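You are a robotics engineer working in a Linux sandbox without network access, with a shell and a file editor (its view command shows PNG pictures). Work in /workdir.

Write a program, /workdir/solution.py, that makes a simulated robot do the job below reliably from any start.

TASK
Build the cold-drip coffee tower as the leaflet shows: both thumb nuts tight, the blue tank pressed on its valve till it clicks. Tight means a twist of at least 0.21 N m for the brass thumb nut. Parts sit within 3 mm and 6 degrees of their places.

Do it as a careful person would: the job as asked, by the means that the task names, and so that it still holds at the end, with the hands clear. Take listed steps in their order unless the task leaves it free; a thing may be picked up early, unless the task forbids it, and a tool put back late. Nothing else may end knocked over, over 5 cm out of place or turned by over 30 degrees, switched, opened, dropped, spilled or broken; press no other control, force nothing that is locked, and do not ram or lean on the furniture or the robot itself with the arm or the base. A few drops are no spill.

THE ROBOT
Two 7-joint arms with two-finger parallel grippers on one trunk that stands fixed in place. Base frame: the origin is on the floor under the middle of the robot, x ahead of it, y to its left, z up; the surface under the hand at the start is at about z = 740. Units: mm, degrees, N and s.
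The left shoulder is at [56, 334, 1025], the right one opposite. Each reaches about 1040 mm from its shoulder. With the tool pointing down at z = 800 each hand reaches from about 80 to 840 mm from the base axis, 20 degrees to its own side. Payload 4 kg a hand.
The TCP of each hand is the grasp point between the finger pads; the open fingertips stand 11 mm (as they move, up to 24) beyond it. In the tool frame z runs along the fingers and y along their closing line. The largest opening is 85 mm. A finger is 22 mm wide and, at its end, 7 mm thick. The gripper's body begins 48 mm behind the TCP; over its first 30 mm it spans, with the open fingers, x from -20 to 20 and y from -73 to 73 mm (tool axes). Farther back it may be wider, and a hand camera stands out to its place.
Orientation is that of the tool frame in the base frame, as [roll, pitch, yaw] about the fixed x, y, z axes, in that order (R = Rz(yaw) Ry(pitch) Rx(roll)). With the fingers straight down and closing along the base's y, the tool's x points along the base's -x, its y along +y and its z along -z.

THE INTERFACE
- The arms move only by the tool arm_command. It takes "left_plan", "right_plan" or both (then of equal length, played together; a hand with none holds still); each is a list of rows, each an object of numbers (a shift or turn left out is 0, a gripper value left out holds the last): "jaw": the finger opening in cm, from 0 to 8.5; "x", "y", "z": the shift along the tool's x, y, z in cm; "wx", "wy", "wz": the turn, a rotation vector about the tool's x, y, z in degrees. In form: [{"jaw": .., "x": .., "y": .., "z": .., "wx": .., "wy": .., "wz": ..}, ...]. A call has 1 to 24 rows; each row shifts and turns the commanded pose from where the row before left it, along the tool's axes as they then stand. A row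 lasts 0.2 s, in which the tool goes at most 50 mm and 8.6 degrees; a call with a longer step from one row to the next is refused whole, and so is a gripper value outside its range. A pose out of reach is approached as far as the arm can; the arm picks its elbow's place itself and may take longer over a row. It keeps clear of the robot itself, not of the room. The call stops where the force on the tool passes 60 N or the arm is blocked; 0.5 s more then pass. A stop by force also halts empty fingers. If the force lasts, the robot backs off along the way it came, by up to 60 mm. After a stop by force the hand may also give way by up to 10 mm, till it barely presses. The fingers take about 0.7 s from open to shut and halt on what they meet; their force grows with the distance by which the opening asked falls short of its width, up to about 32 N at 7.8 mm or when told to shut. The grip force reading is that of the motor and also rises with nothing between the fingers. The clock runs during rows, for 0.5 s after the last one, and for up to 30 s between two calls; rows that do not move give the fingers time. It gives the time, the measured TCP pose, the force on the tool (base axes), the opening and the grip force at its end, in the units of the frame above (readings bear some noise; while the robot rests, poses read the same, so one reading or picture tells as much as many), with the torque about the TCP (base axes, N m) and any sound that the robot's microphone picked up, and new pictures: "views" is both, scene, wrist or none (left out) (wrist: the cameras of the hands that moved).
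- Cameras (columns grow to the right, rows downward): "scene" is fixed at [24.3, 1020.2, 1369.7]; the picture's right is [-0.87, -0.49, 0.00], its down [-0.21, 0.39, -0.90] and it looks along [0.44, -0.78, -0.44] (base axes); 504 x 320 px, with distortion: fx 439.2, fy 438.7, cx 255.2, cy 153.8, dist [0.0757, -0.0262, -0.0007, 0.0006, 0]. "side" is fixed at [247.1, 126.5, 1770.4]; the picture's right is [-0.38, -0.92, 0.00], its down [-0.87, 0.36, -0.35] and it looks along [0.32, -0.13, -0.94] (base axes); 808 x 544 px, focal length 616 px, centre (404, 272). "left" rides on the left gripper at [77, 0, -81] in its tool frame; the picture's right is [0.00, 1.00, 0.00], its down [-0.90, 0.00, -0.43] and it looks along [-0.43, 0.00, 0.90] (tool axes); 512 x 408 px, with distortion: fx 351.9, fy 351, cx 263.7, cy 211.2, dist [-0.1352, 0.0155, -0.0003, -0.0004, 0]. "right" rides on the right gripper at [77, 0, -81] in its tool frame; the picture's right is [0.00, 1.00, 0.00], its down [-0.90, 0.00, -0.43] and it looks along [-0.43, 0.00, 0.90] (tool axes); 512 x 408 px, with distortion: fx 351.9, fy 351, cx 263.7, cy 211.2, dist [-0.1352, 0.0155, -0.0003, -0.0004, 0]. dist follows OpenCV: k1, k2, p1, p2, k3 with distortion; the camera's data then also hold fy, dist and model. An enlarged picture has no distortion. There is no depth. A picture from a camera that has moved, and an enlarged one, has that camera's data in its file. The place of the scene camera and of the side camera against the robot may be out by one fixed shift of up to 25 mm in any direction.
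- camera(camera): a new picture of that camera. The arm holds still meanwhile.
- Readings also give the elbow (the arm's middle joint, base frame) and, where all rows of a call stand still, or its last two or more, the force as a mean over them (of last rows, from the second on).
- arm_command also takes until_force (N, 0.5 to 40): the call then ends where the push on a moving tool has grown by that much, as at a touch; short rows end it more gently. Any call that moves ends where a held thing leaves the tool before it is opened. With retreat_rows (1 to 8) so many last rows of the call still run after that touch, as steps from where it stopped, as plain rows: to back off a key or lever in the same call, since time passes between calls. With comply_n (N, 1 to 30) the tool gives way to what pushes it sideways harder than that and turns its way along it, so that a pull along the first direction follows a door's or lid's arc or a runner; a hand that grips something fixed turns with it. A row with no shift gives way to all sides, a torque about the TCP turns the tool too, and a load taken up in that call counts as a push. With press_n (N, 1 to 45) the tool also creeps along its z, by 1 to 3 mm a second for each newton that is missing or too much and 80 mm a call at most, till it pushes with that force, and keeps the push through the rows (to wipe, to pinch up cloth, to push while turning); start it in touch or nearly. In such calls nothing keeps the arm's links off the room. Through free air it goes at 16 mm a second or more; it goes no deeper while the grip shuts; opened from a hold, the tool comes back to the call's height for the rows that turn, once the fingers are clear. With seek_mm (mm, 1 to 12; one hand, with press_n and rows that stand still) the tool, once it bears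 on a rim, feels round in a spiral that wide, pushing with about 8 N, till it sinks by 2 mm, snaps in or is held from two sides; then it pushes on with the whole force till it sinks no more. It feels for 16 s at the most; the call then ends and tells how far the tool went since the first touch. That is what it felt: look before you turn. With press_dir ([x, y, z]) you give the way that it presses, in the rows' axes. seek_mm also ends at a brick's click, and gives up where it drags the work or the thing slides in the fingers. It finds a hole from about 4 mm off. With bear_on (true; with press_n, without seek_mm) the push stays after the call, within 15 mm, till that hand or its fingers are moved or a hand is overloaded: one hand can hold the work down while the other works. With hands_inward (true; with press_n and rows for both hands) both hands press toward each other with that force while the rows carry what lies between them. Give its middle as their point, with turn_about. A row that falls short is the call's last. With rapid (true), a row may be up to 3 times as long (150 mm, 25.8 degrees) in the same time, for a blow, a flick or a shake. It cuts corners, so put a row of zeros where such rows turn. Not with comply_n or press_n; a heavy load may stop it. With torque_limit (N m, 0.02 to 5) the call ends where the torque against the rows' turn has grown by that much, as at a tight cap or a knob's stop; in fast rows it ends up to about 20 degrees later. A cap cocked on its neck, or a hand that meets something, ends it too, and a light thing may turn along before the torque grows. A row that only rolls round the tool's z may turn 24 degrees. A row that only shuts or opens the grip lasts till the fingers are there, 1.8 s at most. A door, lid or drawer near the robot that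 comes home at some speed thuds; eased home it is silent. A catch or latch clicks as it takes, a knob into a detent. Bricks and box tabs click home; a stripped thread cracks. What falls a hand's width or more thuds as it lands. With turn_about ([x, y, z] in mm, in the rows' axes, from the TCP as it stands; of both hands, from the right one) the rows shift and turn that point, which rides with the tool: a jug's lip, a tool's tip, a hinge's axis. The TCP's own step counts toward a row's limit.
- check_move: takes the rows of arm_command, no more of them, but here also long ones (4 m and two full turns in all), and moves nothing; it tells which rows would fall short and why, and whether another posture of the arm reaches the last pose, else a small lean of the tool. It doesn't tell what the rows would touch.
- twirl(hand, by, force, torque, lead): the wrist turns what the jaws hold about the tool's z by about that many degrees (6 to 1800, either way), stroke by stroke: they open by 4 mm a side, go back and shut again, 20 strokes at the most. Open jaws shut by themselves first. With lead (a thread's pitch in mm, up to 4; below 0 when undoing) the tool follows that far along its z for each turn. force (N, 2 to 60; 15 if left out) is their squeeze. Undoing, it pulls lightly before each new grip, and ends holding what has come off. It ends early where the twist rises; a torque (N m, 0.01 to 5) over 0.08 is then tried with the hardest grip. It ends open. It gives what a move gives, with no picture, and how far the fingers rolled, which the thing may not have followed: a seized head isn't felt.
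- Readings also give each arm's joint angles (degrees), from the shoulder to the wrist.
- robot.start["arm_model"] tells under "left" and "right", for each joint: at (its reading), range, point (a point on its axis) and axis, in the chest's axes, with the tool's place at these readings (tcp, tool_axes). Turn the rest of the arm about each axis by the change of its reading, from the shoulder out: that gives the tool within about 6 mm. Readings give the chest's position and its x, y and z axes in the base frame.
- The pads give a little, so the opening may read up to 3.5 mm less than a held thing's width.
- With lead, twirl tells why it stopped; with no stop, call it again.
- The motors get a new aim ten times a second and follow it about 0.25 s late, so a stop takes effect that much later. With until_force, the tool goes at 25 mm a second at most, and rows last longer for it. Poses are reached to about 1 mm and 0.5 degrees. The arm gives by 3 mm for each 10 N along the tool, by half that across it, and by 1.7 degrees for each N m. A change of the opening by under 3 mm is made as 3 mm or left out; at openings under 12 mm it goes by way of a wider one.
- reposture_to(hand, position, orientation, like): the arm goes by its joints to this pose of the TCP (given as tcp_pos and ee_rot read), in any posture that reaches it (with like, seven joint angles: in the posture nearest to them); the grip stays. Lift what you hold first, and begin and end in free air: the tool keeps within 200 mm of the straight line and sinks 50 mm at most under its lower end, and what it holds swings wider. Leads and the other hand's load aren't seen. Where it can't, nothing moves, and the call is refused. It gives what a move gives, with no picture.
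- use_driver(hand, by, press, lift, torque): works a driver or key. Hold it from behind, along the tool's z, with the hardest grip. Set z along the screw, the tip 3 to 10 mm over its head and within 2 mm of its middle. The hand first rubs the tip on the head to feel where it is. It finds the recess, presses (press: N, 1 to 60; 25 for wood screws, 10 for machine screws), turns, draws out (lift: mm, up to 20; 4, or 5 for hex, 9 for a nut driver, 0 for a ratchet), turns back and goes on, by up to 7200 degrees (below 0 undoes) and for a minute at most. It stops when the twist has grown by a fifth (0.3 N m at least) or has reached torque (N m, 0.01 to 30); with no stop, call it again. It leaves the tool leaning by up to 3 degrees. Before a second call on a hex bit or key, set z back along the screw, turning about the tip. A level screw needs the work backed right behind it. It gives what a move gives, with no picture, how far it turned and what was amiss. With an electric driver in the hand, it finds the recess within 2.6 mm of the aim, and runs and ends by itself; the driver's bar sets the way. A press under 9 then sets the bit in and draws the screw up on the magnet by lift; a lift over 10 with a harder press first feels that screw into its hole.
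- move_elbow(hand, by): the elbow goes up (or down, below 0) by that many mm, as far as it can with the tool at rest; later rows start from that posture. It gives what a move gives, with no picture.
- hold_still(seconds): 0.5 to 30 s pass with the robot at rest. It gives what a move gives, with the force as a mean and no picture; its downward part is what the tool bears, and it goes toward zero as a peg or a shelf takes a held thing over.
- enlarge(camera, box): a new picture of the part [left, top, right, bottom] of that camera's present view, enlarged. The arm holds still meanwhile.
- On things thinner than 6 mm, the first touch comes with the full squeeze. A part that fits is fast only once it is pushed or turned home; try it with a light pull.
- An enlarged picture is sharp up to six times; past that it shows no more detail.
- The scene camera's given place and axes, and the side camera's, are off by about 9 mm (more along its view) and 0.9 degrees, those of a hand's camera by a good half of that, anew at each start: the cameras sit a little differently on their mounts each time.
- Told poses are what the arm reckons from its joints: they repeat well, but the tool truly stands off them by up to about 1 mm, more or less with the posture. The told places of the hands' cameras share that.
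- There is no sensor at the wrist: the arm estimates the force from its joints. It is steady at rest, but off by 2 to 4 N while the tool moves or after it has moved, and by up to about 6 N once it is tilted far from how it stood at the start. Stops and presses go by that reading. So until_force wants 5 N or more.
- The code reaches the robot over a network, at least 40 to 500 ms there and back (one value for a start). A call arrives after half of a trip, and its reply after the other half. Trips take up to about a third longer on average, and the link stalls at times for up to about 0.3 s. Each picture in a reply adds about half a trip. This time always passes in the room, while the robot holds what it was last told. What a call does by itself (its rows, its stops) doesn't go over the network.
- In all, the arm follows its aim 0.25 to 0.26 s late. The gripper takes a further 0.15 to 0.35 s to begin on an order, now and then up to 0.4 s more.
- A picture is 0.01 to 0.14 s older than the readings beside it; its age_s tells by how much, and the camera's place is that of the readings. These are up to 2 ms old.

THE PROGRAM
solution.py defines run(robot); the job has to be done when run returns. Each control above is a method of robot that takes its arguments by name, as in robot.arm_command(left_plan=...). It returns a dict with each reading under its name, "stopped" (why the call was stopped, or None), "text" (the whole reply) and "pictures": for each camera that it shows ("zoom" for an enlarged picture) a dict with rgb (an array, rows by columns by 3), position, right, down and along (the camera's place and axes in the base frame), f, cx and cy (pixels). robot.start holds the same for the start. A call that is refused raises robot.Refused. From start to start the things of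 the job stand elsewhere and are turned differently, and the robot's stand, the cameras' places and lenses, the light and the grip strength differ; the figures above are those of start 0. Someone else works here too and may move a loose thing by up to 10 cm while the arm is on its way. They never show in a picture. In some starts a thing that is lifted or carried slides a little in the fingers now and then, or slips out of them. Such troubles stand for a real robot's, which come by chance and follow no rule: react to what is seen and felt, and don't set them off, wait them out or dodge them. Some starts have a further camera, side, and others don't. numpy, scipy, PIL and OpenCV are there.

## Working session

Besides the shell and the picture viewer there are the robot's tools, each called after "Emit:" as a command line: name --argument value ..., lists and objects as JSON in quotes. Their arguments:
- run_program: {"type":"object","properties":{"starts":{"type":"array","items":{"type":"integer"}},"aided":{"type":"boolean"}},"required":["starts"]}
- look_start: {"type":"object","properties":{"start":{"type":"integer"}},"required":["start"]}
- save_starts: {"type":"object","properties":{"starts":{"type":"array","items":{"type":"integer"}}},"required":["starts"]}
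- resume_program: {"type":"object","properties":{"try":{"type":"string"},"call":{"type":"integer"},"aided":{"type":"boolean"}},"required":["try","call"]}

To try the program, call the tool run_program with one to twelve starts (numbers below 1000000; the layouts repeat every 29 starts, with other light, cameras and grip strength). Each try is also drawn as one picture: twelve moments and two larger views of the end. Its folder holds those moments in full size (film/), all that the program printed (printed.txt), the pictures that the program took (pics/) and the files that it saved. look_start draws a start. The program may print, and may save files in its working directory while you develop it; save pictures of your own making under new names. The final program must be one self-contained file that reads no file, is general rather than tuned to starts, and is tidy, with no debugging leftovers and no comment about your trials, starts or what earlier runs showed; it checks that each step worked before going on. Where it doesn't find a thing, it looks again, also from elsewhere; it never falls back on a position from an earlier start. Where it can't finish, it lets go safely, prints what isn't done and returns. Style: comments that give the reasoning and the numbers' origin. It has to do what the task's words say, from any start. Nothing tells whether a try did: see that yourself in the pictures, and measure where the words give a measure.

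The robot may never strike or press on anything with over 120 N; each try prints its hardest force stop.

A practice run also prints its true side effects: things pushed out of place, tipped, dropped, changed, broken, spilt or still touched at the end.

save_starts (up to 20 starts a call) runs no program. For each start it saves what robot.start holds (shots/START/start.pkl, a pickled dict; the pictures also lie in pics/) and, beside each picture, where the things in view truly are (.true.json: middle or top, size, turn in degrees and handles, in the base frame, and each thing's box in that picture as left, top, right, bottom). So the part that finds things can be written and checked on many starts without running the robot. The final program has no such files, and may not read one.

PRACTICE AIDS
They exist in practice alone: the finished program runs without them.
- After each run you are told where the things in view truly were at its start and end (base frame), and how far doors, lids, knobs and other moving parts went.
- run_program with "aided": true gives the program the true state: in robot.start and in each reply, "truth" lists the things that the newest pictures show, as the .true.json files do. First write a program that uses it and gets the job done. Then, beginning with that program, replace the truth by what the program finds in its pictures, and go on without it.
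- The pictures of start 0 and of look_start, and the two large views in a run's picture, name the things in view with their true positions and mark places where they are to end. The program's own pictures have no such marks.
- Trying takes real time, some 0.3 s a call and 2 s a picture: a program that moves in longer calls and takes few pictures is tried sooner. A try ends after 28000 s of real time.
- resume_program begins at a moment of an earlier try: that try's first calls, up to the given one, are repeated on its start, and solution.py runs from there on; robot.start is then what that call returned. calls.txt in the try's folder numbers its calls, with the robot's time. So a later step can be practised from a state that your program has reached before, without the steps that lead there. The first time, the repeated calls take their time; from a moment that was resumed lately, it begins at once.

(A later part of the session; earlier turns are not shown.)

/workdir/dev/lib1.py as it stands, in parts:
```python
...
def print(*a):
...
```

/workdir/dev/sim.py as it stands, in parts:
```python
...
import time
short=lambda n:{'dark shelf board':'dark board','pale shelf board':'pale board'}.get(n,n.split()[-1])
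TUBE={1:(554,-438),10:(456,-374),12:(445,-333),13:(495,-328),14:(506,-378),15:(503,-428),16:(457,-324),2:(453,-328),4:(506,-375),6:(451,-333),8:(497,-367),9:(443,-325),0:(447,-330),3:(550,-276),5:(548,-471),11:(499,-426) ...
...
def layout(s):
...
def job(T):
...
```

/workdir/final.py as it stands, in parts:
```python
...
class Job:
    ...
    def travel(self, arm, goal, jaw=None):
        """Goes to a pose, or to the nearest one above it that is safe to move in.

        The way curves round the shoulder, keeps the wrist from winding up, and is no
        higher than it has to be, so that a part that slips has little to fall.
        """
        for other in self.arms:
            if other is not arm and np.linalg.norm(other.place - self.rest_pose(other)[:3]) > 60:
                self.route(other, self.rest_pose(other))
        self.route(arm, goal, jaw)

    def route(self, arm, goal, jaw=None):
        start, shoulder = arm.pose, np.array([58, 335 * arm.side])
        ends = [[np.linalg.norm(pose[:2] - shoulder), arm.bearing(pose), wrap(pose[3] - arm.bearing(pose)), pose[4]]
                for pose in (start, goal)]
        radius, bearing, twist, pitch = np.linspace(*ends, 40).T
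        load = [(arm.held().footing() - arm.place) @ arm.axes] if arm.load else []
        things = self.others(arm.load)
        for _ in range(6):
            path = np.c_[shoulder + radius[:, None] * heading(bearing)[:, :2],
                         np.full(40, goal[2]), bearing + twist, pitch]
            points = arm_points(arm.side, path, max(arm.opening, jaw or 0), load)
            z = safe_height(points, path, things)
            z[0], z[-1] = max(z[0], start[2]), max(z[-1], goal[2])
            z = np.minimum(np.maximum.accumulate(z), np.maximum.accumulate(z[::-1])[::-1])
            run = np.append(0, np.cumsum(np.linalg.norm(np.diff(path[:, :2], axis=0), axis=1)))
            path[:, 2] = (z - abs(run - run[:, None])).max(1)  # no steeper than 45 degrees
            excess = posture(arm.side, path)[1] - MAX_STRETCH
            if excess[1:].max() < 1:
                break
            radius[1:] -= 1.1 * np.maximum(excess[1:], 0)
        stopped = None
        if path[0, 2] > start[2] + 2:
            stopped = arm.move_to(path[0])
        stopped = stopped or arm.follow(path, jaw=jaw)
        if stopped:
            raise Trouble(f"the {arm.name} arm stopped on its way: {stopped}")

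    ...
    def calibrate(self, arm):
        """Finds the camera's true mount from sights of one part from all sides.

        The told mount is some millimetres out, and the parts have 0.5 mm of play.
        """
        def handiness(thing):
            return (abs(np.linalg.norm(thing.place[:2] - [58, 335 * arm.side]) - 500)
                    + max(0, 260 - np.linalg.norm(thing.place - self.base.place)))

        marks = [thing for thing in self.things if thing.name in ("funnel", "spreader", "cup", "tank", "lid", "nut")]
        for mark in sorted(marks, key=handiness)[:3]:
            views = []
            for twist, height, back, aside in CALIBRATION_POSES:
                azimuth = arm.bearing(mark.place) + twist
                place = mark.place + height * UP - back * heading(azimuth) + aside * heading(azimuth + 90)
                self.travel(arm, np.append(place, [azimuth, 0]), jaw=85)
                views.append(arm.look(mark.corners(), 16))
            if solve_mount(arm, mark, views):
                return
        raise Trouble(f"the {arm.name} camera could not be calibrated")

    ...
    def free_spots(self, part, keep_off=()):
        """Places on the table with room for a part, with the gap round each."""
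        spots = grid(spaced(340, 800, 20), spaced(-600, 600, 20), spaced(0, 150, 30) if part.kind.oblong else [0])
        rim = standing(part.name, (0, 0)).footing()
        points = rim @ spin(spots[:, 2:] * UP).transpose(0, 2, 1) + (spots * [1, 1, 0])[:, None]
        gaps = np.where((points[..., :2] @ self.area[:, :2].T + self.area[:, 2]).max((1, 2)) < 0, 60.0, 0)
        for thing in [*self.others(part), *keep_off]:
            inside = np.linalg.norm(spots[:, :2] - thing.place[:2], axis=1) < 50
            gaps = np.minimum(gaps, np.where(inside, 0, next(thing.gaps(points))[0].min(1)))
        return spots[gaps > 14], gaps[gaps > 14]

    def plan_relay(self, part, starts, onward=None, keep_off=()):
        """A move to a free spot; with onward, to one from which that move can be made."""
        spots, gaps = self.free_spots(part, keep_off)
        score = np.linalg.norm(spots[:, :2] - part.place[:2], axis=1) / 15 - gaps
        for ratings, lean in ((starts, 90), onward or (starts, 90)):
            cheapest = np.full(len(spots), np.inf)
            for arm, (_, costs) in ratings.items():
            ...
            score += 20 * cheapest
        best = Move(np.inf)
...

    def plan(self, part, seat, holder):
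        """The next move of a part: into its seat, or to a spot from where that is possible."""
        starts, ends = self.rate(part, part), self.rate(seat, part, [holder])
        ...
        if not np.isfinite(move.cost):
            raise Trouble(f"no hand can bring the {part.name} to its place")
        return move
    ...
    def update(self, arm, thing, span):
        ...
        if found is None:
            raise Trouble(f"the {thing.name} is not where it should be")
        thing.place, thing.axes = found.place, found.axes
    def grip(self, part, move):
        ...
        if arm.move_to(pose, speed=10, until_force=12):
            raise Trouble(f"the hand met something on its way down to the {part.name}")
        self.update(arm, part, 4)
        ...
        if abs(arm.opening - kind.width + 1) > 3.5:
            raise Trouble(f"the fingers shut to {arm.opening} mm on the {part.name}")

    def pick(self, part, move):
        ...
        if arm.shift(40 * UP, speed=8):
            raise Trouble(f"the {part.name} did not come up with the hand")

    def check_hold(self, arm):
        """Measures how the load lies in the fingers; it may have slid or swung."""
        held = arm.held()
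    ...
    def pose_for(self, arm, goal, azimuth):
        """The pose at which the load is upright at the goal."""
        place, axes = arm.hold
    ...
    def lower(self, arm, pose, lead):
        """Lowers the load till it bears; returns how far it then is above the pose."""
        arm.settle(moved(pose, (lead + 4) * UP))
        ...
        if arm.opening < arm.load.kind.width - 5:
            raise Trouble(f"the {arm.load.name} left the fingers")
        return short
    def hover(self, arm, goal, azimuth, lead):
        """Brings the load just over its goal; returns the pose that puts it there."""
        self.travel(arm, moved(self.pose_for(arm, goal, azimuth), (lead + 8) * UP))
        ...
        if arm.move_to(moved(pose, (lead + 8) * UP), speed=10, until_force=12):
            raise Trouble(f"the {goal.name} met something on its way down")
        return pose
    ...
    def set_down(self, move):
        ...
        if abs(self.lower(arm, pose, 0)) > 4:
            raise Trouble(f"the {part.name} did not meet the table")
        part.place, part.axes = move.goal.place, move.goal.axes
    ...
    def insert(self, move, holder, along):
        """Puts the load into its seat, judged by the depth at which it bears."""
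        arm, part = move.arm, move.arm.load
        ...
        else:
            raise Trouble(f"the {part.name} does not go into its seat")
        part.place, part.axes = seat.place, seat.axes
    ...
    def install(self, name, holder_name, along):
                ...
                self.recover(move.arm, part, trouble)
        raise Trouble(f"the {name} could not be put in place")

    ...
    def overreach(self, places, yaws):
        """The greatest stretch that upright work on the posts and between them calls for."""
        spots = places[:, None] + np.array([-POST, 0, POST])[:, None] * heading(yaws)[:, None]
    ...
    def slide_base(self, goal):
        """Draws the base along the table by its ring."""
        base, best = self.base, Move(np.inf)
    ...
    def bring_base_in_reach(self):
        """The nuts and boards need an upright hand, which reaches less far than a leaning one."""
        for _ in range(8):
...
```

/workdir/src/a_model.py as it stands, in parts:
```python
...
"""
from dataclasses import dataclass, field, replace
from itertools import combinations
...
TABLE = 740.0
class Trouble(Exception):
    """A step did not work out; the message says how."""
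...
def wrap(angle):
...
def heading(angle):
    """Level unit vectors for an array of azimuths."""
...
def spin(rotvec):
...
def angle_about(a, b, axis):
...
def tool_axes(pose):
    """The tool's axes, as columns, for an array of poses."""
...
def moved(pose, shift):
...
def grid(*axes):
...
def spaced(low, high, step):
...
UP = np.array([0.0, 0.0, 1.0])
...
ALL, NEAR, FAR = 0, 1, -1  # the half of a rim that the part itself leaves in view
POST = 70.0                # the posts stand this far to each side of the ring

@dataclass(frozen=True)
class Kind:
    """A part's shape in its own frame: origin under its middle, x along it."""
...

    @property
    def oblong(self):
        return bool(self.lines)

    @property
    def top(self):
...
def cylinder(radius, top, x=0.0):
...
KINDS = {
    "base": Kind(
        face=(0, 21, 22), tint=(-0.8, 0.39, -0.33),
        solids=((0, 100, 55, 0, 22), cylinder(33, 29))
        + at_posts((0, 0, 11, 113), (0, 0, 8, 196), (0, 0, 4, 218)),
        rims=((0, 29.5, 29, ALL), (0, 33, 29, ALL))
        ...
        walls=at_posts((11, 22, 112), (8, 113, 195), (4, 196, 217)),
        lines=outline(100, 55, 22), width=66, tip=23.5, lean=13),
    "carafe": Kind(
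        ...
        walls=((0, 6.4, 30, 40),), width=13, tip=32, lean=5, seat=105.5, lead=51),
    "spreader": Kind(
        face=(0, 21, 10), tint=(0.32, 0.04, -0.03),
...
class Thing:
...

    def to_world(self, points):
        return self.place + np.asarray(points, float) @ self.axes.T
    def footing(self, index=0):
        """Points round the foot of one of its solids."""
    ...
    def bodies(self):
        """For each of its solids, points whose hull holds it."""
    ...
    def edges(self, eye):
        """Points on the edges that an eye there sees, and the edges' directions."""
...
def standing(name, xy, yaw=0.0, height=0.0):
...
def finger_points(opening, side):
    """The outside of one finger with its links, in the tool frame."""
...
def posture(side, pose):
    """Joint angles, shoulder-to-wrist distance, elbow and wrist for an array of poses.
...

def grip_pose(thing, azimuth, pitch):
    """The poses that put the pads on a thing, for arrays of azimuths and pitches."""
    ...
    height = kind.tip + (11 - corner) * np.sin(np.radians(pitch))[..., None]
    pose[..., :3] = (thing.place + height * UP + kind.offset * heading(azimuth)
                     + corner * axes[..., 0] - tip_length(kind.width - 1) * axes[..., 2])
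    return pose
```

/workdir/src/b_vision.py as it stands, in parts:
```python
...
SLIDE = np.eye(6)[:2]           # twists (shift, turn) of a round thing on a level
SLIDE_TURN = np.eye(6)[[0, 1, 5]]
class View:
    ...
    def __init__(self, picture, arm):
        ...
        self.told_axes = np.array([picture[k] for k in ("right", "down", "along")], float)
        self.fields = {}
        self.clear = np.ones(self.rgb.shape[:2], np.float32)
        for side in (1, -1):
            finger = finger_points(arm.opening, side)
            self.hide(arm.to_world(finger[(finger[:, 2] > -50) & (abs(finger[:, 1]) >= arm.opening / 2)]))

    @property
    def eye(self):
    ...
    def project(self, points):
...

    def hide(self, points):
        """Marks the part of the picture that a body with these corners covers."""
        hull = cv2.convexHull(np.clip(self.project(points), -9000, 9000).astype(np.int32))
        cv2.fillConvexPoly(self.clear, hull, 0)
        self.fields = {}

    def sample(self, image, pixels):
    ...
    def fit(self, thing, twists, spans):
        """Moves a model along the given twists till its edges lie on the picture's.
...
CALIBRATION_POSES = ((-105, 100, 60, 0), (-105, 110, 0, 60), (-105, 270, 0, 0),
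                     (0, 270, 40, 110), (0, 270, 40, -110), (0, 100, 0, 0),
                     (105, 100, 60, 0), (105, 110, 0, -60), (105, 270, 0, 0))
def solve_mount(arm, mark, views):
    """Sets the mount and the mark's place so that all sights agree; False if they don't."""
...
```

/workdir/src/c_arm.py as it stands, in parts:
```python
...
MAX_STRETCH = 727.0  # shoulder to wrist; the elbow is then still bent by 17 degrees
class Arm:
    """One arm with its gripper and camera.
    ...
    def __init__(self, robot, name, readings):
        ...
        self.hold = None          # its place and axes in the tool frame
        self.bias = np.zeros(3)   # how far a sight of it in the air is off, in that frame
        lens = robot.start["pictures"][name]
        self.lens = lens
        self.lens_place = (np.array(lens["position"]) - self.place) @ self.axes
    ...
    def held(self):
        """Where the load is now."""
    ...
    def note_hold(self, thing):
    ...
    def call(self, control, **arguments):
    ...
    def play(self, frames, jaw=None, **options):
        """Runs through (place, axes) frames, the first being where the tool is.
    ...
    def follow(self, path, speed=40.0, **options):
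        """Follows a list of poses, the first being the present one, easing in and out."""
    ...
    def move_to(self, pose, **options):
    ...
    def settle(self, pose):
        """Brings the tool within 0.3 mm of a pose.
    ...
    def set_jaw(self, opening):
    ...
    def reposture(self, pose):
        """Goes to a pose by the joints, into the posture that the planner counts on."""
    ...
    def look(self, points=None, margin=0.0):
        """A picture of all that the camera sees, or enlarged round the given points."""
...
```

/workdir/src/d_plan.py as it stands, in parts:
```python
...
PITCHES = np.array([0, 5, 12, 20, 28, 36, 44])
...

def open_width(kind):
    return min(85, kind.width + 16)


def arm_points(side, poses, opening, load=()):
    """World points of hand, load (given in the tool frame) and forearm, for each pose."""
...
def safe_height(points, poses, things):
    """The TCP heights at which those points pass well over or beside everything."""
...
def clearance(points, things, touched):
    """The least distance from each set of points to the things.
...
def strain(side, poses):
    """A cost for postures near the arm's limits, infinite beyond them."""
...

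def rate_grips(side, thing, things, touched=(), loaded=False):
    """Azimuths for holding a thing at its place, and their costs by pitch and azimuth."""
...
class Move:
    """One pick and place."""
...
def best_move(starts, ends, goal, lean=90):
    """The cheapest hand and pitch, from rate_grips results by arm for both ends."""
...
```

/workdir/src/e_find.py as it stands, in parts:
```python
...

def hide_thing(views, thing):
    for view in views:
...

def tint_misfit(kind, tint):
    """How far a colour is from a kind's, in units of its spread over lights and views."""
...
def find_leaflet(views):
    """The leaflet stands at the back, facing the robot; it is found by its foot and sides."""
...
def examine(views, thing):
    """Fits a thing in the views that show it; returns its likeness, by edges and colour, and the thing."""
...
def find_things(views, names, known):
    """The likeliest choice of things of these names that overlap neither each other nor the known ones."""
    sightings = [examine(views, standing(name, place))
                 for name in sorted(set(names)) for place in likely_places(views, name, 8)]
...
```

View /workdir/pics/a.png

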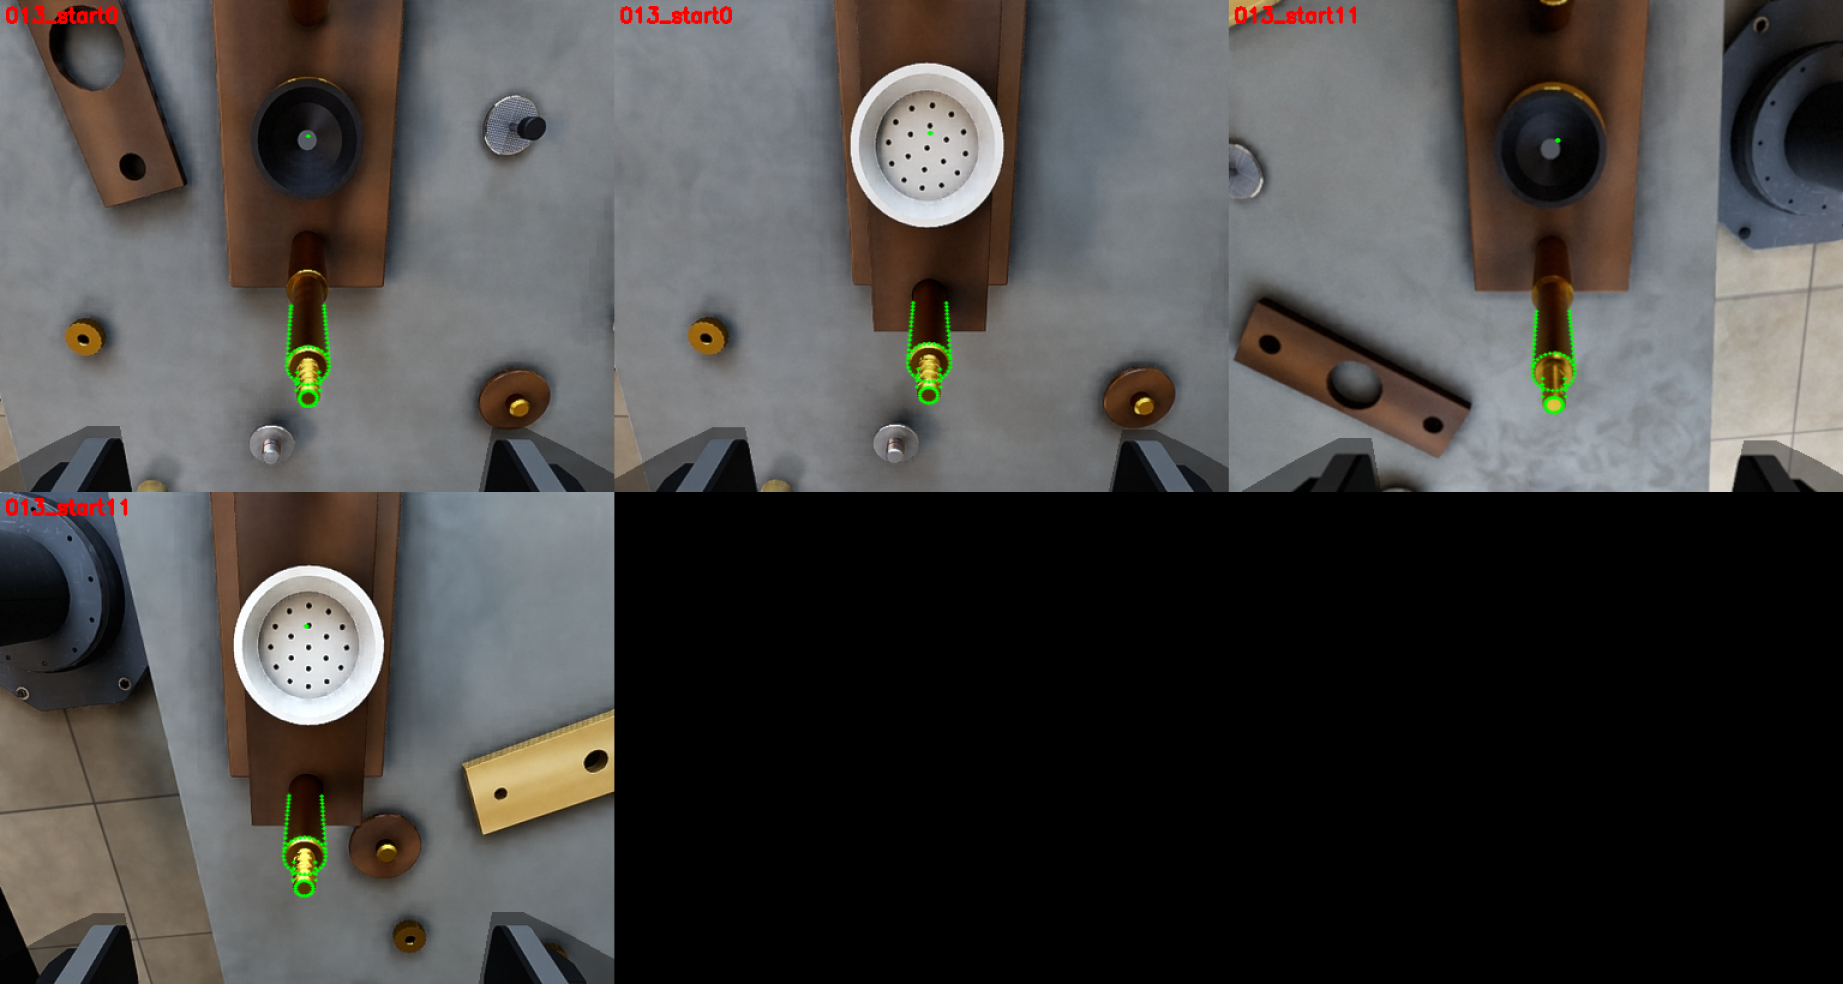

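```bash
cd /workdir && python3 - <<'E'
p='src/a_model.py'; s=open(p).read()
s=s.replace("        return bool(self.lines)\n","        return self.solids[0][1] > 0\n")
s=s.replace("width=66, tip=23.5, lean=13),","width=66, tip=23.5),\n    \"post\": Kind(\n        solids=(cylinder(8, 218),),\n        rims=((0, 3, 218, ALL), (0, 8, 195, ALL)),\n        walls=((0, 8, 170, 195), (0, 4, 196, 217))),")
s=s.replace('''    pose[..., :3] = (thing.place + height * UP + kind.offset * heading(azimuth)
''','''    offset = kind.offset * heading(azimuth - skew(thing, azimuth))
    pose[..., :3] = (thing.place + height * UP + offset
''')
s=s.replace('''def grip_pose(''','''def skew(thing, azimuth):
    """How far an azimuth is off a board's length, whichever end it points to."""
    return wrap(2 * (azimuth - thing.yaw)) / 2 * thing.name.endswith("board")


def grip_pose(''')
s=s.replace("from dataclasses import","from contextlib import contextmanager\nfrom dataclasses import")
open(p,'w').write(s)

p='src/b_vision.py'; s=open(p).read()
s=s.replace('''        self.fields = {}
        self.clear = np.ones(self.rgb.shape[:2], np.float32)
        for side in (1, -1):
            finger = finger_points(arm.opening, side)
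            self.hide(arm.to_world(finger[(finger[:, 2] > -50) & (abs(finger[:, 1]) >= arm.opening / 2)]))
''','''        self.clear = np.ones(self.rgb.shape[:2], np.float32)
        for side in (1, -1):
            finger = finger_points(arm.opening, side)
            self.hide([arm.to_world(finger[(finger[:, 2] > -50) & (abs(finger[:, 1]) >= arm.opening / 2)])])
''')
s=s.replace('''    def hide(self, points):
        """Marks the part of the picture that a body with these corners covers."""
        hull = cv2.convexHull(np.clip(self.project(points), -9000, 9000).astype(np.int32))
        cv2.fillConvexPoly(self.clear, hull, 0)
        self.fields = {}
''','''    def hide(self, bodies):
        """Marks the parts of the picture that bodies with these corners cover."""
        self.clear, self.fields = self.clear.copy(), {}
        for corners in bodies:
            hull = cv2.convexHull(np.clip(self.project(corners), -9000, 9000).astype(np.int32))
            cv2.fillConvexPoly(self.clear, hull, 0)
        return self
''')
open(p,'w').write(s)

p='src/e_find.py'; s=open(p).read()
a=s.index('def hide_thing'); b=s.index('def tint_misfit'); s=s[:a]+s[b:]
s=s.replace('''    sightings = [examine(views''','''    views = [copy(view).hide([body for thing in known for body in thing.bodies()]) for view in views]
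    sightings = [examine(views''')
open(p,'w').write(s)
p='src/a_model.py'; s=open(p).read()
s=s.replace("from dataclasses import","from copy import copy\nfrom dataclasses import"); open(p,'w').write(s)

p='src/d_plan.py'; s=open(p).read()
s=s.replace('''def open_width(kind):
    return min(85, kind.width + 16)
''','''def open_width(kind, askew=0.0):
    return min(85, kind.width + 16 + abs(askew) / 2)
''')
a=s.index('def rate_grips'); b=s.index('@dataclass')
s=s[:a]+'''def rate_grips(side, thing, things, touched=(), askew=0.0):
    """Azimuths for holding a thing at its place, and their costs by pitch and azimuth.

    A board is held with the hand along it. If the hand comes askew, the fingers swing
    the board square as they shut, and it needs room for that.
    """
    kind = thing.kind
    turns = np.arange(0, 360, 7.5)
    if thing.name.endswith("board"):
        turns = np.unique(grid([0, 180], [-askew, askew]).sum(1))
    azimuths = wrap(thing.yaw + turns)
    poses = grip_pose(thing, azimuths[None], PITCHES[:, None]).reshape(-1, 5)
    cost = strain(side, poses) + poses[:, 4] / 12
    keep = np.isfinite(cost)
    if keep.any():
        poses = poses[keep]
        points = arm_points(side, poses, open_width(kind, askew))
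        swung = thing.place + (thing.footing() - thing.place) @ spin(-skew(thing, poses[:, 3:4]) * UP)
        room = clearance(np.hstack([points, swung]) if askew else points, things, (thing, *touched))
        if thing.name != "base":  # which is never lifted
            points = np.hstack([points, swung])
        poses[:, 2] = np.maximum(poses[:, 2], safe_height(points, poses, things))
        cost[keep] += np.where(room > 3, 30 / np.maximum(room, 3), np.inf) + strain(side, poses)
    return azimuths, cost.reshape(len(PITCHES), -1)


'''+s[b:]
open(p,'w').write(s)

p='src/c_arm.py'; s=open(p).read()
s=s.replace('''        self.bias = np.zeros(3)   # how far a sight of it in the air is off, in that frame
''','''        self.bias = np.zeros(3)   # how far a sight of it in the air is off, in that frame
        self.match = 0.0          # its edge match when it was gripped
''')
s=s.replace('''    def to_world(self, points):''','''    @property
    def holding(self):
        return self.load is not None and self.opening > self.load.kind.width - 5

    def to_world(self, points):''')
open(p,'w').write(s)
E
cat > src/f_job.py <<'E'


# --------------------------------------------------------------------- job

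# The leaflet's steps: part, what it sits in or on, and its place along the base.
STEPS = (("carafe", "base", 0), ("funnel", "carafe", 0), ("dark board", "base", 0),
         ("cup", "dark board", 0), ("filter", "cup", 0), ("spreader", "cup", 0),
         ("pale board", "base", 0), ("nut", "pale board", -POST), ("nut", "pale board", POST),
         ("valve", "pale board", 0), ("tank", "valve", 0), ("lid", "tank", 0))
FOUND = 0.5  # the least edge match of a thing that is there

# Places for each hand's downward pictures, y to its own side. The second round looks
# between the first, behind whatever the fingers and posts hid.
ROUNDS = (((465, 400), (735, 400), (735, 130), (465, 130)),
          ((600, 0), (380, 265), (380, 530), (620, 530), (620, 265)))


class Job:
    def __init__(self, robot):
        readings = dict(robot.start)
        self.robot = robot
        self.arms = [Arm(robot, name, readings) for name in ("left", "right")]
        self.things = []  # all that stands on the table or in the tower
        self.tower = []   # the seated parts
        self.area = None  # half-planes round the things as first found: table for certain

    def named(self, name):
        return next(thing for thing in self.things if thing.name == name)

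    def loose(self, name):
        return next(thing for thing in self.others(*self.tower) if thing.name == name)

    @property
    def base(self):
        return self.named("base")

    def others(self, *things):
        return [thing for thing in self.things if thing not in things]

    # ------------------------------------------------------------- moving

    def rest_pose(self, arm):
        return np.array([420, 500 * arm.side, 1090, 15 * arm.side, 0], float)

    def travel(self, arm, goal, jaw=None):
        """Goes to a pose, or to the nearest one above it that is safe to move in.

        The way curves round the shoulder, keeps the wrist from winding up, and is no
        higher than it has to be, so that a part that slips has little to fall.
        """
        for other in self.arms:
            if other is not arm and np.linalg.norm(other.place - self.rest_pose(other)[:3]) > 60:
                self.route(other, self.rest_pose(other))
        self.route(arm, goal, jaw)

    def route(self, arm, goal, jaw=None):
        start, shoulder = arm.pose, np.array([58, 335 * arm.side])
        ends = [[np.linalg.norm(pose[:2] - shoulder), arm.bearing(pose), wrap(pose[3] - arm.bearing(pose)), pose[4]]
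                for pose in (start, goal)]
        radius, bearing, twist, pitch = np.linspace(*ends, 40).T
        load = [(arm.held().footing() - arm.place) @ arm.axes] if arm.load else []
        things = self.others(arm.load)
        for _ in range(6):
            path = np.c_[shoulder + radius[:, None] * heading(bearing)[:, :2],
                         np.full(40, goal[2]), bearing + twist, pitch]
            points = arm_points(arm.side, path, max(arm.opening, jaw or 0), load)
            z = safe_height(points, path, things)
            z[0], z[-1] = max(z[0], start[2]), max(z[-1], goal[2])
            z = np.minimum(np.maximum.accumulate(z), np.maximum.accumulate(z[::-1])[::-1])
            run = np.append(0, np.cumsum(np.linalg.norm(np.diff(path[:, :2], axis=0), axis=1)))
            path[:, 2] = (z - abs(run - run[:, None])).max(1)  # no steeper than 45 degrees
            excess = posture(arm.side, path)[1] - MAX_STRETCH
            if excess[1:].max() < 1:
                break
            radius[1:] -= 1.1 * np.maximum(excess[1:], 0)
        stopped = None
        if path[0, 2] > start[2] + 2:
            stopped = arm.move_to(path[0])
        stopped = stopped or arm.follow(path, jaw=jaw)
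        if stopped:
            raise Trouble(f"the {arm.name} arm stopped on its way: {stopped}")

    # ------------------------------------------------------------- looking

    def survey(self):
        """Finds all that is not yet built in, afresh."""
        views = []
        for stations in ROUNDS:
            for arm in self.arms:
                for x, y in stations:
                    self.travel(arm, np.array([x, y * arm.side, 1080, 0, 25.5]), jaw=85)  # camera straight down
                    views.append(arm.look())
            things = [find_leaflet(views)]
            things += [self.base, *self.tower] if self.tower else find_things(views, ["base"], things)
            wanted = [step[0] for step in STEPS[len(self.tower):]]
            self.things = things + find_things(views, wanted + ["tube"], things)
            missing = Counter(["base"] + [step[0] for step in STEPS]) - Counter(t.name for t in self.things)
            if not missing:
                return
        raise Trouble(f"the {' and the '.join(missing)} cannot be found")

    def update(self, arm, thing, span):
        """Corrects a standing thing's place from a look at it; returns its edge match."""
        view = arm.look(thing.edges(arm.place)[0], span + 3).hide(arm.held().bodies() if arm.load else [])
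        if thing.kind.oblong:
            found, match = view.fit(thing, SLIDE_TURN, [span, span, span / 2])
        else:
            found, match = view.fit(thing, SLIDE, [span, span])
        if match < FOUND:
            raise Trouble(f"the {thing.name} is not where it should be")
        thing.place, thing.axes = found.place, found.axes
        return match

    def measure_posts(self, arm, azimuth):
        """Places the base by its two posts, with the hand turned as it will work there."""
        posts = [standing("post", self.base.to_world([x, 0, 0])) for x in (-POST, POST)]
        for post in posts:
            self.travel(arm, np.r_[post.place + 255 * UP - 25 * heading(azimuth), azimuth, 0], jaw=85)
            self.update(arm, post, 6)
        line = posts[1].place - posts[0].place
        if abs(np.linalg.norm(line) - 2 * POST) > 1.5:
            raise Trouble("the posts are not seen clearly")
        self.base.place = posts[0].place + line / 2
        self.base.axes = spin(angle_about(heading(0), line, UP) * UP)

    def calibrate(self, arm):
        """Finds the camera's true mount from sights of one part from all sides.

        The told mount is some millimetres out, and the parts have 0.5 mm of play.
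        """
        def handiness(thing):
            return (abs(np.linalg.norm(thing.place[:2] - [58, 335 * arm.side]) - 500)
                    + max(0, 260 - np.linalg.norm(thing.place - self.base.place)))

        for attempt in range(4):
            marks = [thing for thing in self.things if thing.name in ("funnel", "spreader", "cup", "tank", "lid")]
            mark, views = sorted(marks, key=handiness)[attempt // 2], []
            for twist, height, back, aside in CALIBRATION_POSES:
                azimuth = arm.bearing(mark.place) + twist
                place = mark.place + height * UP - back * heading(azimuth) + aside * heading(azimuth + 90)
                self.travel(arm, np.append(place, [azimuth, 0]), jaw=85)
                views.append(arm.look(mark.corners(), 16))
            if solve_mount(arm, mark, views):
                return
            self.survey()
        raise Trouble(f"the {arm.name} camera could not be calibrated")

    # ------------------------------------------------------------ planning

    def rate(self, thing, ignored, touched=(), askew=0.0):
        return {arm: rate_grips(arm.side, thing, self.others(*ignored), touched, askew) for arm in self.arms}

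    def rate_picks(self, part):
        """A board that no hand can take square, being too far off, is taken askew."""
        for askew in (0, 12, 22):
            ratings = self.rate(part, [part], askew=askew)
            if not part.kind.oblong or any(np.isfinite(costs).any() for _, costs in ratings.values()):
                break
        return ratings

    def on_table(self, points):
        return (points[..., :2] @ self.area[:, :2].T + self.area[:, 2]).max((-1, -2)) < 0

    def free_spots(self, part, keep_off=()):
        """Places on the table with room for a part, with the gap round each."""
        spots = grid(spaced(340, 800, 20), spaced(-600, 600, 20), spaced(0, 150, 30) if part.kind.oblong else [0])
        rim = standing(part.name, (0, 0)).footing()
        points = rim @ spin(spots[:, 2:] * UP).transpose(0, 2, 1) + (spots * [1, 1, 0])[:, None]
        gaps = 60.0 * self.on_table(points)
        for thing in [*self.others(part), *keep_off]:
            inside = np.linalg.norm(spots[:, :2] - thing.place[:2], axis=1) < 50
            gaps = np.minimum(gaps, np.where(inside, 0, next(thing.gaps(points))[0].min(1)))
        return spots[gaps > 14], gaps[gaps > 14]

    def plan_relay(self, part, starts, onward=None, keep_off=()):
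        """A move to a free spot; with onward, to one from which that move can be made."""
        spots, gaps = self.free_spots(part, keep_off)
        score = np.linalg.norm(spots[:, :2] - part.place[:2], axis=1) / 15 - gaps
        for ratings, lean in ((starts, 90), onward or (starts, 90)):
            cheapest = np.full(len(spots), np.inf)
            for arm, (_, costs) in ratings.items():
                for pitch in PITCHES[np.isfinite(costs.min(1)) & (PITCHES <= lean)]:
                    poses = np.c_[spots[:, :2], np.full(len(spots), TABLE + 120), arm.bearing(spots), 0 * gaps + pitch]
                    cheapest = np.minimum(cheapest, strain(arm.side, poses))
            score += 20 * cheapest
        best = Move(np.inf)
        for _ in range(14):
            if not np.isfinite(score).any():
                break
            x, y, yaw = spots[score.argmin()]
            score[np.linalg.norm(spots - [x, y, yaw], axis=1) < 35] = np.inf
            spot = standing(part.name, (x, y), yaw)
            there = self.rate(spot, [part])
            move = best_move(starts, there, spot)
            if onward:
                move.cost += best_move(there, onward[0], None, onward[1]).cost
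            best = min(best, move, key=lambda m: m.cost)
        return best

    def plan(self, part, seat, holder):
        """The next move of a part: into its seat, or to a spot from where that is possible."""
        starts, ends = self.rate_picks(part), self.rate(seat, [part], [holder])
        move = best_move(starts, ends, seat, part.kind.lean)
        if move.cost > 12:
            relay = self.plan_relay(part, starts, (ends, part.kind.lean))
            if relay.cost + 3 < move.cost:
                move = relay
        if not np.isfinite(move.cost):
            raise Trouble(f"no hand can bring the {part.name} to its place")
        return move

    # ------------------------------------------------------ pick and place

    def grip(self, part, move):
        """Puts the fingers on a part, with a look from above and one before they shut."""
        arm, kind, turn = move.arm, part.kind, move.azimuth - part.yaw
        self.travel(arm, grip_pose(part, move.azimuth, move.pitch), jaw=open_width(kind, skew(part, move.azimuth)))
        self.update(arm, part, 6)
        pose = grip_pose(part, part.yaw + turn, move.pitch)
        arm.move_to(np.r_[pose[:2], arm.place[2], pose[3:]])
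        if arm.move_to(pose, speed=10, until_force=12):
            raise Trouble(f"the hand met something on its way down to the {part.name}")
        self.update(arm, part, 3)
        arm.settle(grip_pose(part, part.yaw + turn, move.pitch))
        arm.set_jaw(0)
        if abs(arm.opening - kind.width + 1) > 3.5:
            raise Trouble(f"the fingers shut to {arm.opening} mm on the {part.name}")

    def pick(self, part, move):
        arm = move.arm
        self.grip(part, move)
        swing = skew(part, arm.pose[3])
        part.axes = spin(swing * UP) @ part.axes
        # On the table its height is known, which pins its place in the hand better than
        # its size in the picture does. The difference serves for the sights in the air.
        arm.match = self.update(arm, part, 3 + abs(swing) / 2)
        arm.load = part
        arm.note_hold(part)
        free = arm.look(part.corners(), 8).fit(part, np.eye(6)[:3], [0.5] * 3)[0]
        arm.bias = (free.place - part.place) @ arm.axes
        if arm.shift(40 * UP, speed=8):
            raise Trouble(f"the {part.name} did not come up with the hand")

    def check_hold(self, arm):
        """Measures how the load lies in the fingers; it may have slid or swung."""
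        held, (x, y, z) = arm.held(), arm.axes.T
        twists = np.block([[np.array([x, z, 0 * y, y, 0 * y]), np.array([0 * y, 0 * y, y, 0 * y, z])]])
        view = arm.look(held.corners(), 10)
        found, match = view.fit(held, SLIDE, [1, 1])
        if match > 0.7 * arm.match and np.linalg.norm(found.place - held.place) < 0.7 and not held.kind.oblong:
            return
        held.place = held.place + arm.axes @ arm.bias
        for spans in ([1, 1, 1], [6, 8, 10], [12, 18, 25]):
            found = view.fit(held, twists[:3], spans)[0]
            count = 5 if held.kind.oblong else 4
            found, match = view.fit(found, twists[:count], [0.5] * count)
            if match > 0.8 * arm.match:
                break
        if match < 0.6 * arm.match:
            raise Trouble(f"the {held.name} is not seen clearly in the fingers")
        found.place = found.place - arm.axes @ arm.bias
        arm.note_hold(found)

    def pose_for(self, arm, goal, azimuth):
        """The pose at which the load is upright at the goal."""
        place, axes = arm.hold
        pose = np.array([0, 0, 0, azimuth, np.degrees(np.arctan2(axes[0, 2], -axes[2, 2]))])
        pose[3] -= skew(goal, Thing(goal.name, place, tool_axes(pose) @ axes).yaw)
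        pose[:3] = goal.place - tool_axes(pose) @ place
        return pose

    def lower(self, arm, pose, lead):
        """Lowers the load till it bears; returns how far it then is above the pose."""
        arm.settle(moved(pose, (lead + 4) * UP))
        force = 7  # the least that the arm's force estimate can tell from its own friction
        for _ in range(4):
            before = arm.place[2]
            arm.shift((pose[2] - 6 - before) * UP, speed=2.5, until_force=force)
            short = arm.place[2] - pose[2]
            if short < 2 or (before - arm.place[2] < 1 and (short > lead - 3 or force > 7)):
                break
            if short < lead - 3:  # in its guide but sticking
                force = 13
        if not arm.holding:
            raise Trouble(f"the {arm.load.name} left the fingers")
        return short

    def hover(self, arm, goal, azimuth, lead):
        """Brings the load just over its goal; returns the pose that puts it there."""
        self.travel(arm, moved(self.pose_for(arm, goal, azimuth), (lead + 8) * UP))
        self.check_hold(arm)
        pose = self.pose_for(arm, goal, azimuth)
        arm.move_to(np.r_[pose[:2], arm.place[2], pose[3:]])
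        if arm.move_to(moved(pose, (lead + 8) * UP), speed=10, until_force=12):
            raise Trouble(f"the {goal.name} met something on its way down")
        return pose

    def let_go(self, arm):
        part, arm.load = arm.load, None
        arm.set_jaw(part.kind.width + (4 if part.name == "filter" else 12))  # little room inside the cup
        self.withdraw(arm)

    def withdraw(self, arm):
        pose = arm.pose[None]
        load = [(arm.held().footing() - arm.place) @ arm.axes] if arm.load else []
        height = safe_height(arm_points(arm.side, pose, arm.opening, load), pose, self.others(arm.load))[0]
        arm.shift(max(height - pose[0, 2], 5) * UP, speed=10 if arm.load else 25)

    def relay(self, part, move):
        """Carries a part to another place on the table."""
        arm = move.arm
        self.pick(part, move)
        pose = self.hover(arm, move.goal, move.end_azimuth, 0)
        if abs(self.lower(arm, pose, 0)) > 4:
            raise Trouble(f"the {part.name} did not meet the table")
        part.place, part.axes = move.goal.place, move.goal.axes
        self.let_go(arm)

    def put_back(self, arm, azimuth):
        """Takes the load back to where it was picked, the one place known to be free."""
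        self.withdraw(arm)
        pose = self.pose_for(arm, arm.load, azimuth)
        self.travel(arm, moved(pose, 25 * UP))
        arm.move_to(moved(pose, 25 * UP), speed=10, until_force=12)
        self.lower(arm, pose, 20)
        self.let_go(arm)

    @contextmanager
    def recovering(self, move):
        """After trouble with a move, empties the hand and finds out how things stand."""
        try:
            yield
        except Trouble as trouble:
            print(f"Looking again: {trouble}.")
            arm = move.arm
            if arm.holding:
                with suppress(Trouble):
                    self.put_back(arm, move.azimuth)
            if arm.holding:
                raise
            arm.load = None
            arm.set_jaw(min(85, arm.opening + 6))
            self.withdraw(arm)
            self.survey()

    # ------------------------------------------------------------ assembly

    def seat_on(self, name, holder, along):
        return standing(name, holder.to_world([along, 0, 0]), holder.yaw, KINDS[name].seat)

    def insert(self, move, holder, along):
        """Puts the load into its seat, judged by the depth at which it bears."""
        arm, part = move.arm, move.arm.load
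        kind = part.kind
        for attempt in range(2):
            if not kind.oblong:
                # Held back a little, the load leaves the camera a view of its seat.
                pose = self.pose_for(arm, self.seat_on(part.name, holder, along), move.end_azimuth)
                self.travel(arm, moved(pose, (kind.lead + 50) * UP - 35 * heading(pose[3])))
                self.update(arm, holder, 5)
            seat = self.seat_on(part.name, holder, along)
            pose = self.hover(arm, seat, move.end_azimuth, kind.lead)
            short = self.lower(arm, pose, kind.lead)
            if abs(short) < (5 if part.name == "tank" else 3):
                break
            self.withdraw(arm)
        else:
            raise Trouble(f"the {part.name} does not go into its seat")
        part.place, part.axes = seat.place, seat.axes
        if part.name == "tank":
            self.press_home(arm)
        if part.name == "nut":
            self.tighten(arm, part)
        self.let_go(arm)
        self.update(arm, part, 3)
        self.tower.append(part)

    def press_home(self, arm):
        arm.shift(-14 * UP, speed=1, until_force=30)

    def tighten(self, arm, nut):
        for _ in range(8):
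            reply = arm.call("twirl", hand=arm.name, by=1800, force=15, torque=0.3, lead=1.1)
            if reply["stopped"]:
                break
        nut.place = nut.place - 7 * UP

    def install(self, name, holder_name, along):
        count = len(self.tower)
        for _ in range(8):
            part, holder = self.loose(name), self.named(holder_name)
            seat = self.seat_on(name, holder, along)
            move = self.plan(part, seat, holder)
            with self.recovering(move):
                if move.goal is not seat:
                    self.relay(part, move)
                    continue
                if part.kind.oblong:  # a board in the hand hides the posts
                    self.measure_posts(move.arm, move.end_azimuth)
                self.pick(part, move)
                self.insert(move, holder, along)
            if len(self.tower) > count:
                return
        raise Trouble(f"the {name} could not be put in place")

    # ----------------------------------------------------- the base's place

    def overreach(self, places, yaws):
        """The greatest stretch that upright work on the posts and between them calls for."""
        spots = places[:, None] + np.array([-POST, 0, POST])[:, None] * heading(yaws)[:, None]
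        poses = np.concatenate([spots + 260 * UP, np.zeros(spots.shape[:2] + (2,))], -1)
        return np.min([posture(arm.side, poses)[1] for arm in self.arms], 0).max(1)

    def plan_slide(self):
        """The least slide that brings the base in reach: the move, its stages and the parts in its way."""
        base, options = self.base, []
        shifts = grid(spaced(-180, 0, 12), spaced(-100, 100, 20), spaced(-60, 60, 12))
        shifts = shifts[self.overreach(base.place + shifts * [1, 1, 0], base.yaw + shifts[:, 2]) < 710]
        for shift in shifts[np.linalg.norm(shifts, axis=1).argsort()][:400]:
            stages = [standing("base", base.place + t * shift, base.yaw + t * shift[2]) for t in spaced(0.1, 1, 0.1)]
            swept = np.vstack([stage.footing() for stage in stages])
            blockers = [thing for thing in self.others(base) if next(thing.gaps(swept))[0].min() < 12]
            if self.on_table(stages[-1].place[None]) and not {"tube", "leaflet"} & {t.name for t in blockers}:
                options.append((np.linalg.norm(shift) + 80 * len(blockers), stages, blockers))
        starts = self.rate(base, [])
        for _, stages, blockers in sorted(options, key=lambda option: option[0])[:60]:
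            goal, moves = stages[-1], [Move(np.inf)]
            for arm, (azimuths, costs) in starts.items():
                end_azimuths, end_costs = rate_grips(arm.side, goal, [*self.others(base, *blockers), goal])
                i, j = np.unravel_index((costs + end_costs).argmin(), costs.shape)
                moves.append(Move(costs[i, j] + end_costs[i, j], arm, PITCHES[i], azimuths[j], end_azimuths[j], goal))
            move = min(moves, key=lambda m: m.cost)
            if move.arm:
                return move, stages, blockers
        raise Trouble("the base is too far off to build on, and cannot be drawn nearer")

    def slide_base(self, move):
        """Draws the base along the table by its ring."""
        arm, base = move.arm, self.base
        self.grip(base, move)
        pose = grip_pose(move.goal, move.end_azimuth, move.pitch)
        arm.move_to(np.r_[pose[:2], arm.place[2], pose[3:]], speed=5)
        base.place, base.axes = move.goal.place, move.goal.axes
        arm.set_jaw(open_width(base.kind))
        self.update(arm, base, 12)
        self.withdraw(arm)

    def bring_base_in_reach(self):
        """The nuts and boards need an upright hand, which reaches less far than a leaning one."""
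        for _ in range(10):
            if self.overreach(self.base.place[None], np.array([self.base.yaw]))[0] < 722:
                return
            move, stages, blockers = self.plan_slide()
            if blockers:
                move = self.plan_relay(blockers[0], self.rate_picks(blockers[0]), keep_off=stages)
                if move.arm is None:
                    raise Trouble(f"there is no room to put the {blockers[0].name} out of the base's way")
            with self.recovering(move):
                if blockers:
                    self.relay(blockers[0], move)
                else:
                    self.slide_base(move)
        raise Trouble("the base could not be drawn into reach")

    def build(self):
        for arm in self.arms:
            arm.move_to(np.r_[400, 400 * arm.side, 1130, arm.pose[3:]])
        for arm in self.arms:
            arm.reposture(self.rest_pose(arm))
        self.survey()
        self.area = ConvexHull(np.vstack([t.footing()[:, :2] for t in self.things if t.name != "leaflet"])).equations
        for arm in self.arms:
            self.calibrate(arm)
        self.survey()  # now to about 2 mm
        self.bring_base_in_reach()
        for step in STEPS:
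            self.install(*step)
        for arm in self.arms:
            self.travel(arm, self.rest_pose(arm))


def run(robot):
    Job(robot).build()
E
sed -i 's/^from contextlib import contextmanager/from collections import Counter\nfrom contextlib import contextmanager, suppress/' src/a_model.py
cat >> dev/sim.py <<'E'
def simulate(T):
    j=job(T); out=[]
    try:
        for _ in range(10):
            if j.overreach(j.base.place[None],np.array([j.base.yaw]))[0]<722: break
            m,st,bl=j.plan_slide()
            if bl:
                m=j.plan_relay(bl[0],j.rate_picks(bl[0]),keep_off=st)
                if m.arm is None: raise S.Trouble('no room '+bl[0].name)
                bl[0].place,bl[0].axes=m.goal.place,m.goal.axes; out.append('clear:'+bl[0].name)
            else:
                out.append(f'slide{(m.goal.place-j.base.place)[:2].round()}/{m.goal.yaw-j.base.yaw:.0f} {m.arm.name}p{m.pitch} c{m.cost:.0f}'); j.base.place,j.base.axes=m.goal.place,m.goal.axes
        for n,h,al in S.STEPS:
            for _ in range(5):
                part,holder=j.loose(n),j.named(h); seat=j.seat_on(n,holder,al); m=j.plan(part,seat,holder)
                sk=S.skew(part,m.azimuth)
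                if m.goal is not seat or m.cost>12 or abs(sk)>1: out.append(f"{n}:{m.arm.name}p{m.pitch}c{m.cost:.0f}"+('R' if m.goal is not seat else '')+(f'sk{sk:.0f}' if abs(sk)>1 else ''))
                part.place,part.axes=m.goal.place,m.goal.axes
                if m.goal is seat: j.tower.append(part); break
            else: raise S.Trouble('loop '+n)
    except S.Trouble as t: out.append('FAIL '+str(t))
    return ' '.join(out)
def one(s):
    t=time.time(); return f'{s} {simulate(layout(s))} [{time.time()-t:.0f}s]'
if __name__=='__main__':
    from multiprocessing import get_context
    with get_context('spawn').Pool(2) as p:
        for o in p.imap(one,range(20)): print(o)
E
./mk.sh; cd dev; export OMP_NUM_THREADS=1 OPENBLAS_NUM_THREADS=1; timeout 500 python3 -u sim.py
```

```text
0  [3s]
1 carafe:Lp44c14 dark board:Lp12c11R filter:Lp0c6R [7s]
2  [3s]
3 clear:pale board slide[-48.  20.]/-12 Rp44 c24 filter:Lp20c9R nut:Rp0c6R [9s]
4  [3s]
5 clear:nut slide[-108.  -60.]/-24 Rp44 c25 carafe:Lp20c11R dark board:Lp20c13R pale board:Rp20c11sk-12 [8s]
6 slide[-36.   0.]/36 Rp0 c12 [4s]
7  [3s]
8  [3s]
9 slide[-36. -20.]/-24 Rp0 c9 nut:Rp36c16R [6s]
10 filter:Lp0c6R [5s]
11  [3s]
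12 filter:Lp12c8R [5s]
13  [3s]
14 slide[-12.   0.]/12 Rp0 c9 filter:Lp44c15R [4s]
15  [3s]
16  [3s]
17 slide[-96.  40.]/-48 Lp44 c25 [3s]
18 slide[-12.  20.]/0 Lp0 c11 filter:Lp20c9R nut:Rp12c8R [6s]
19  [2s]
```

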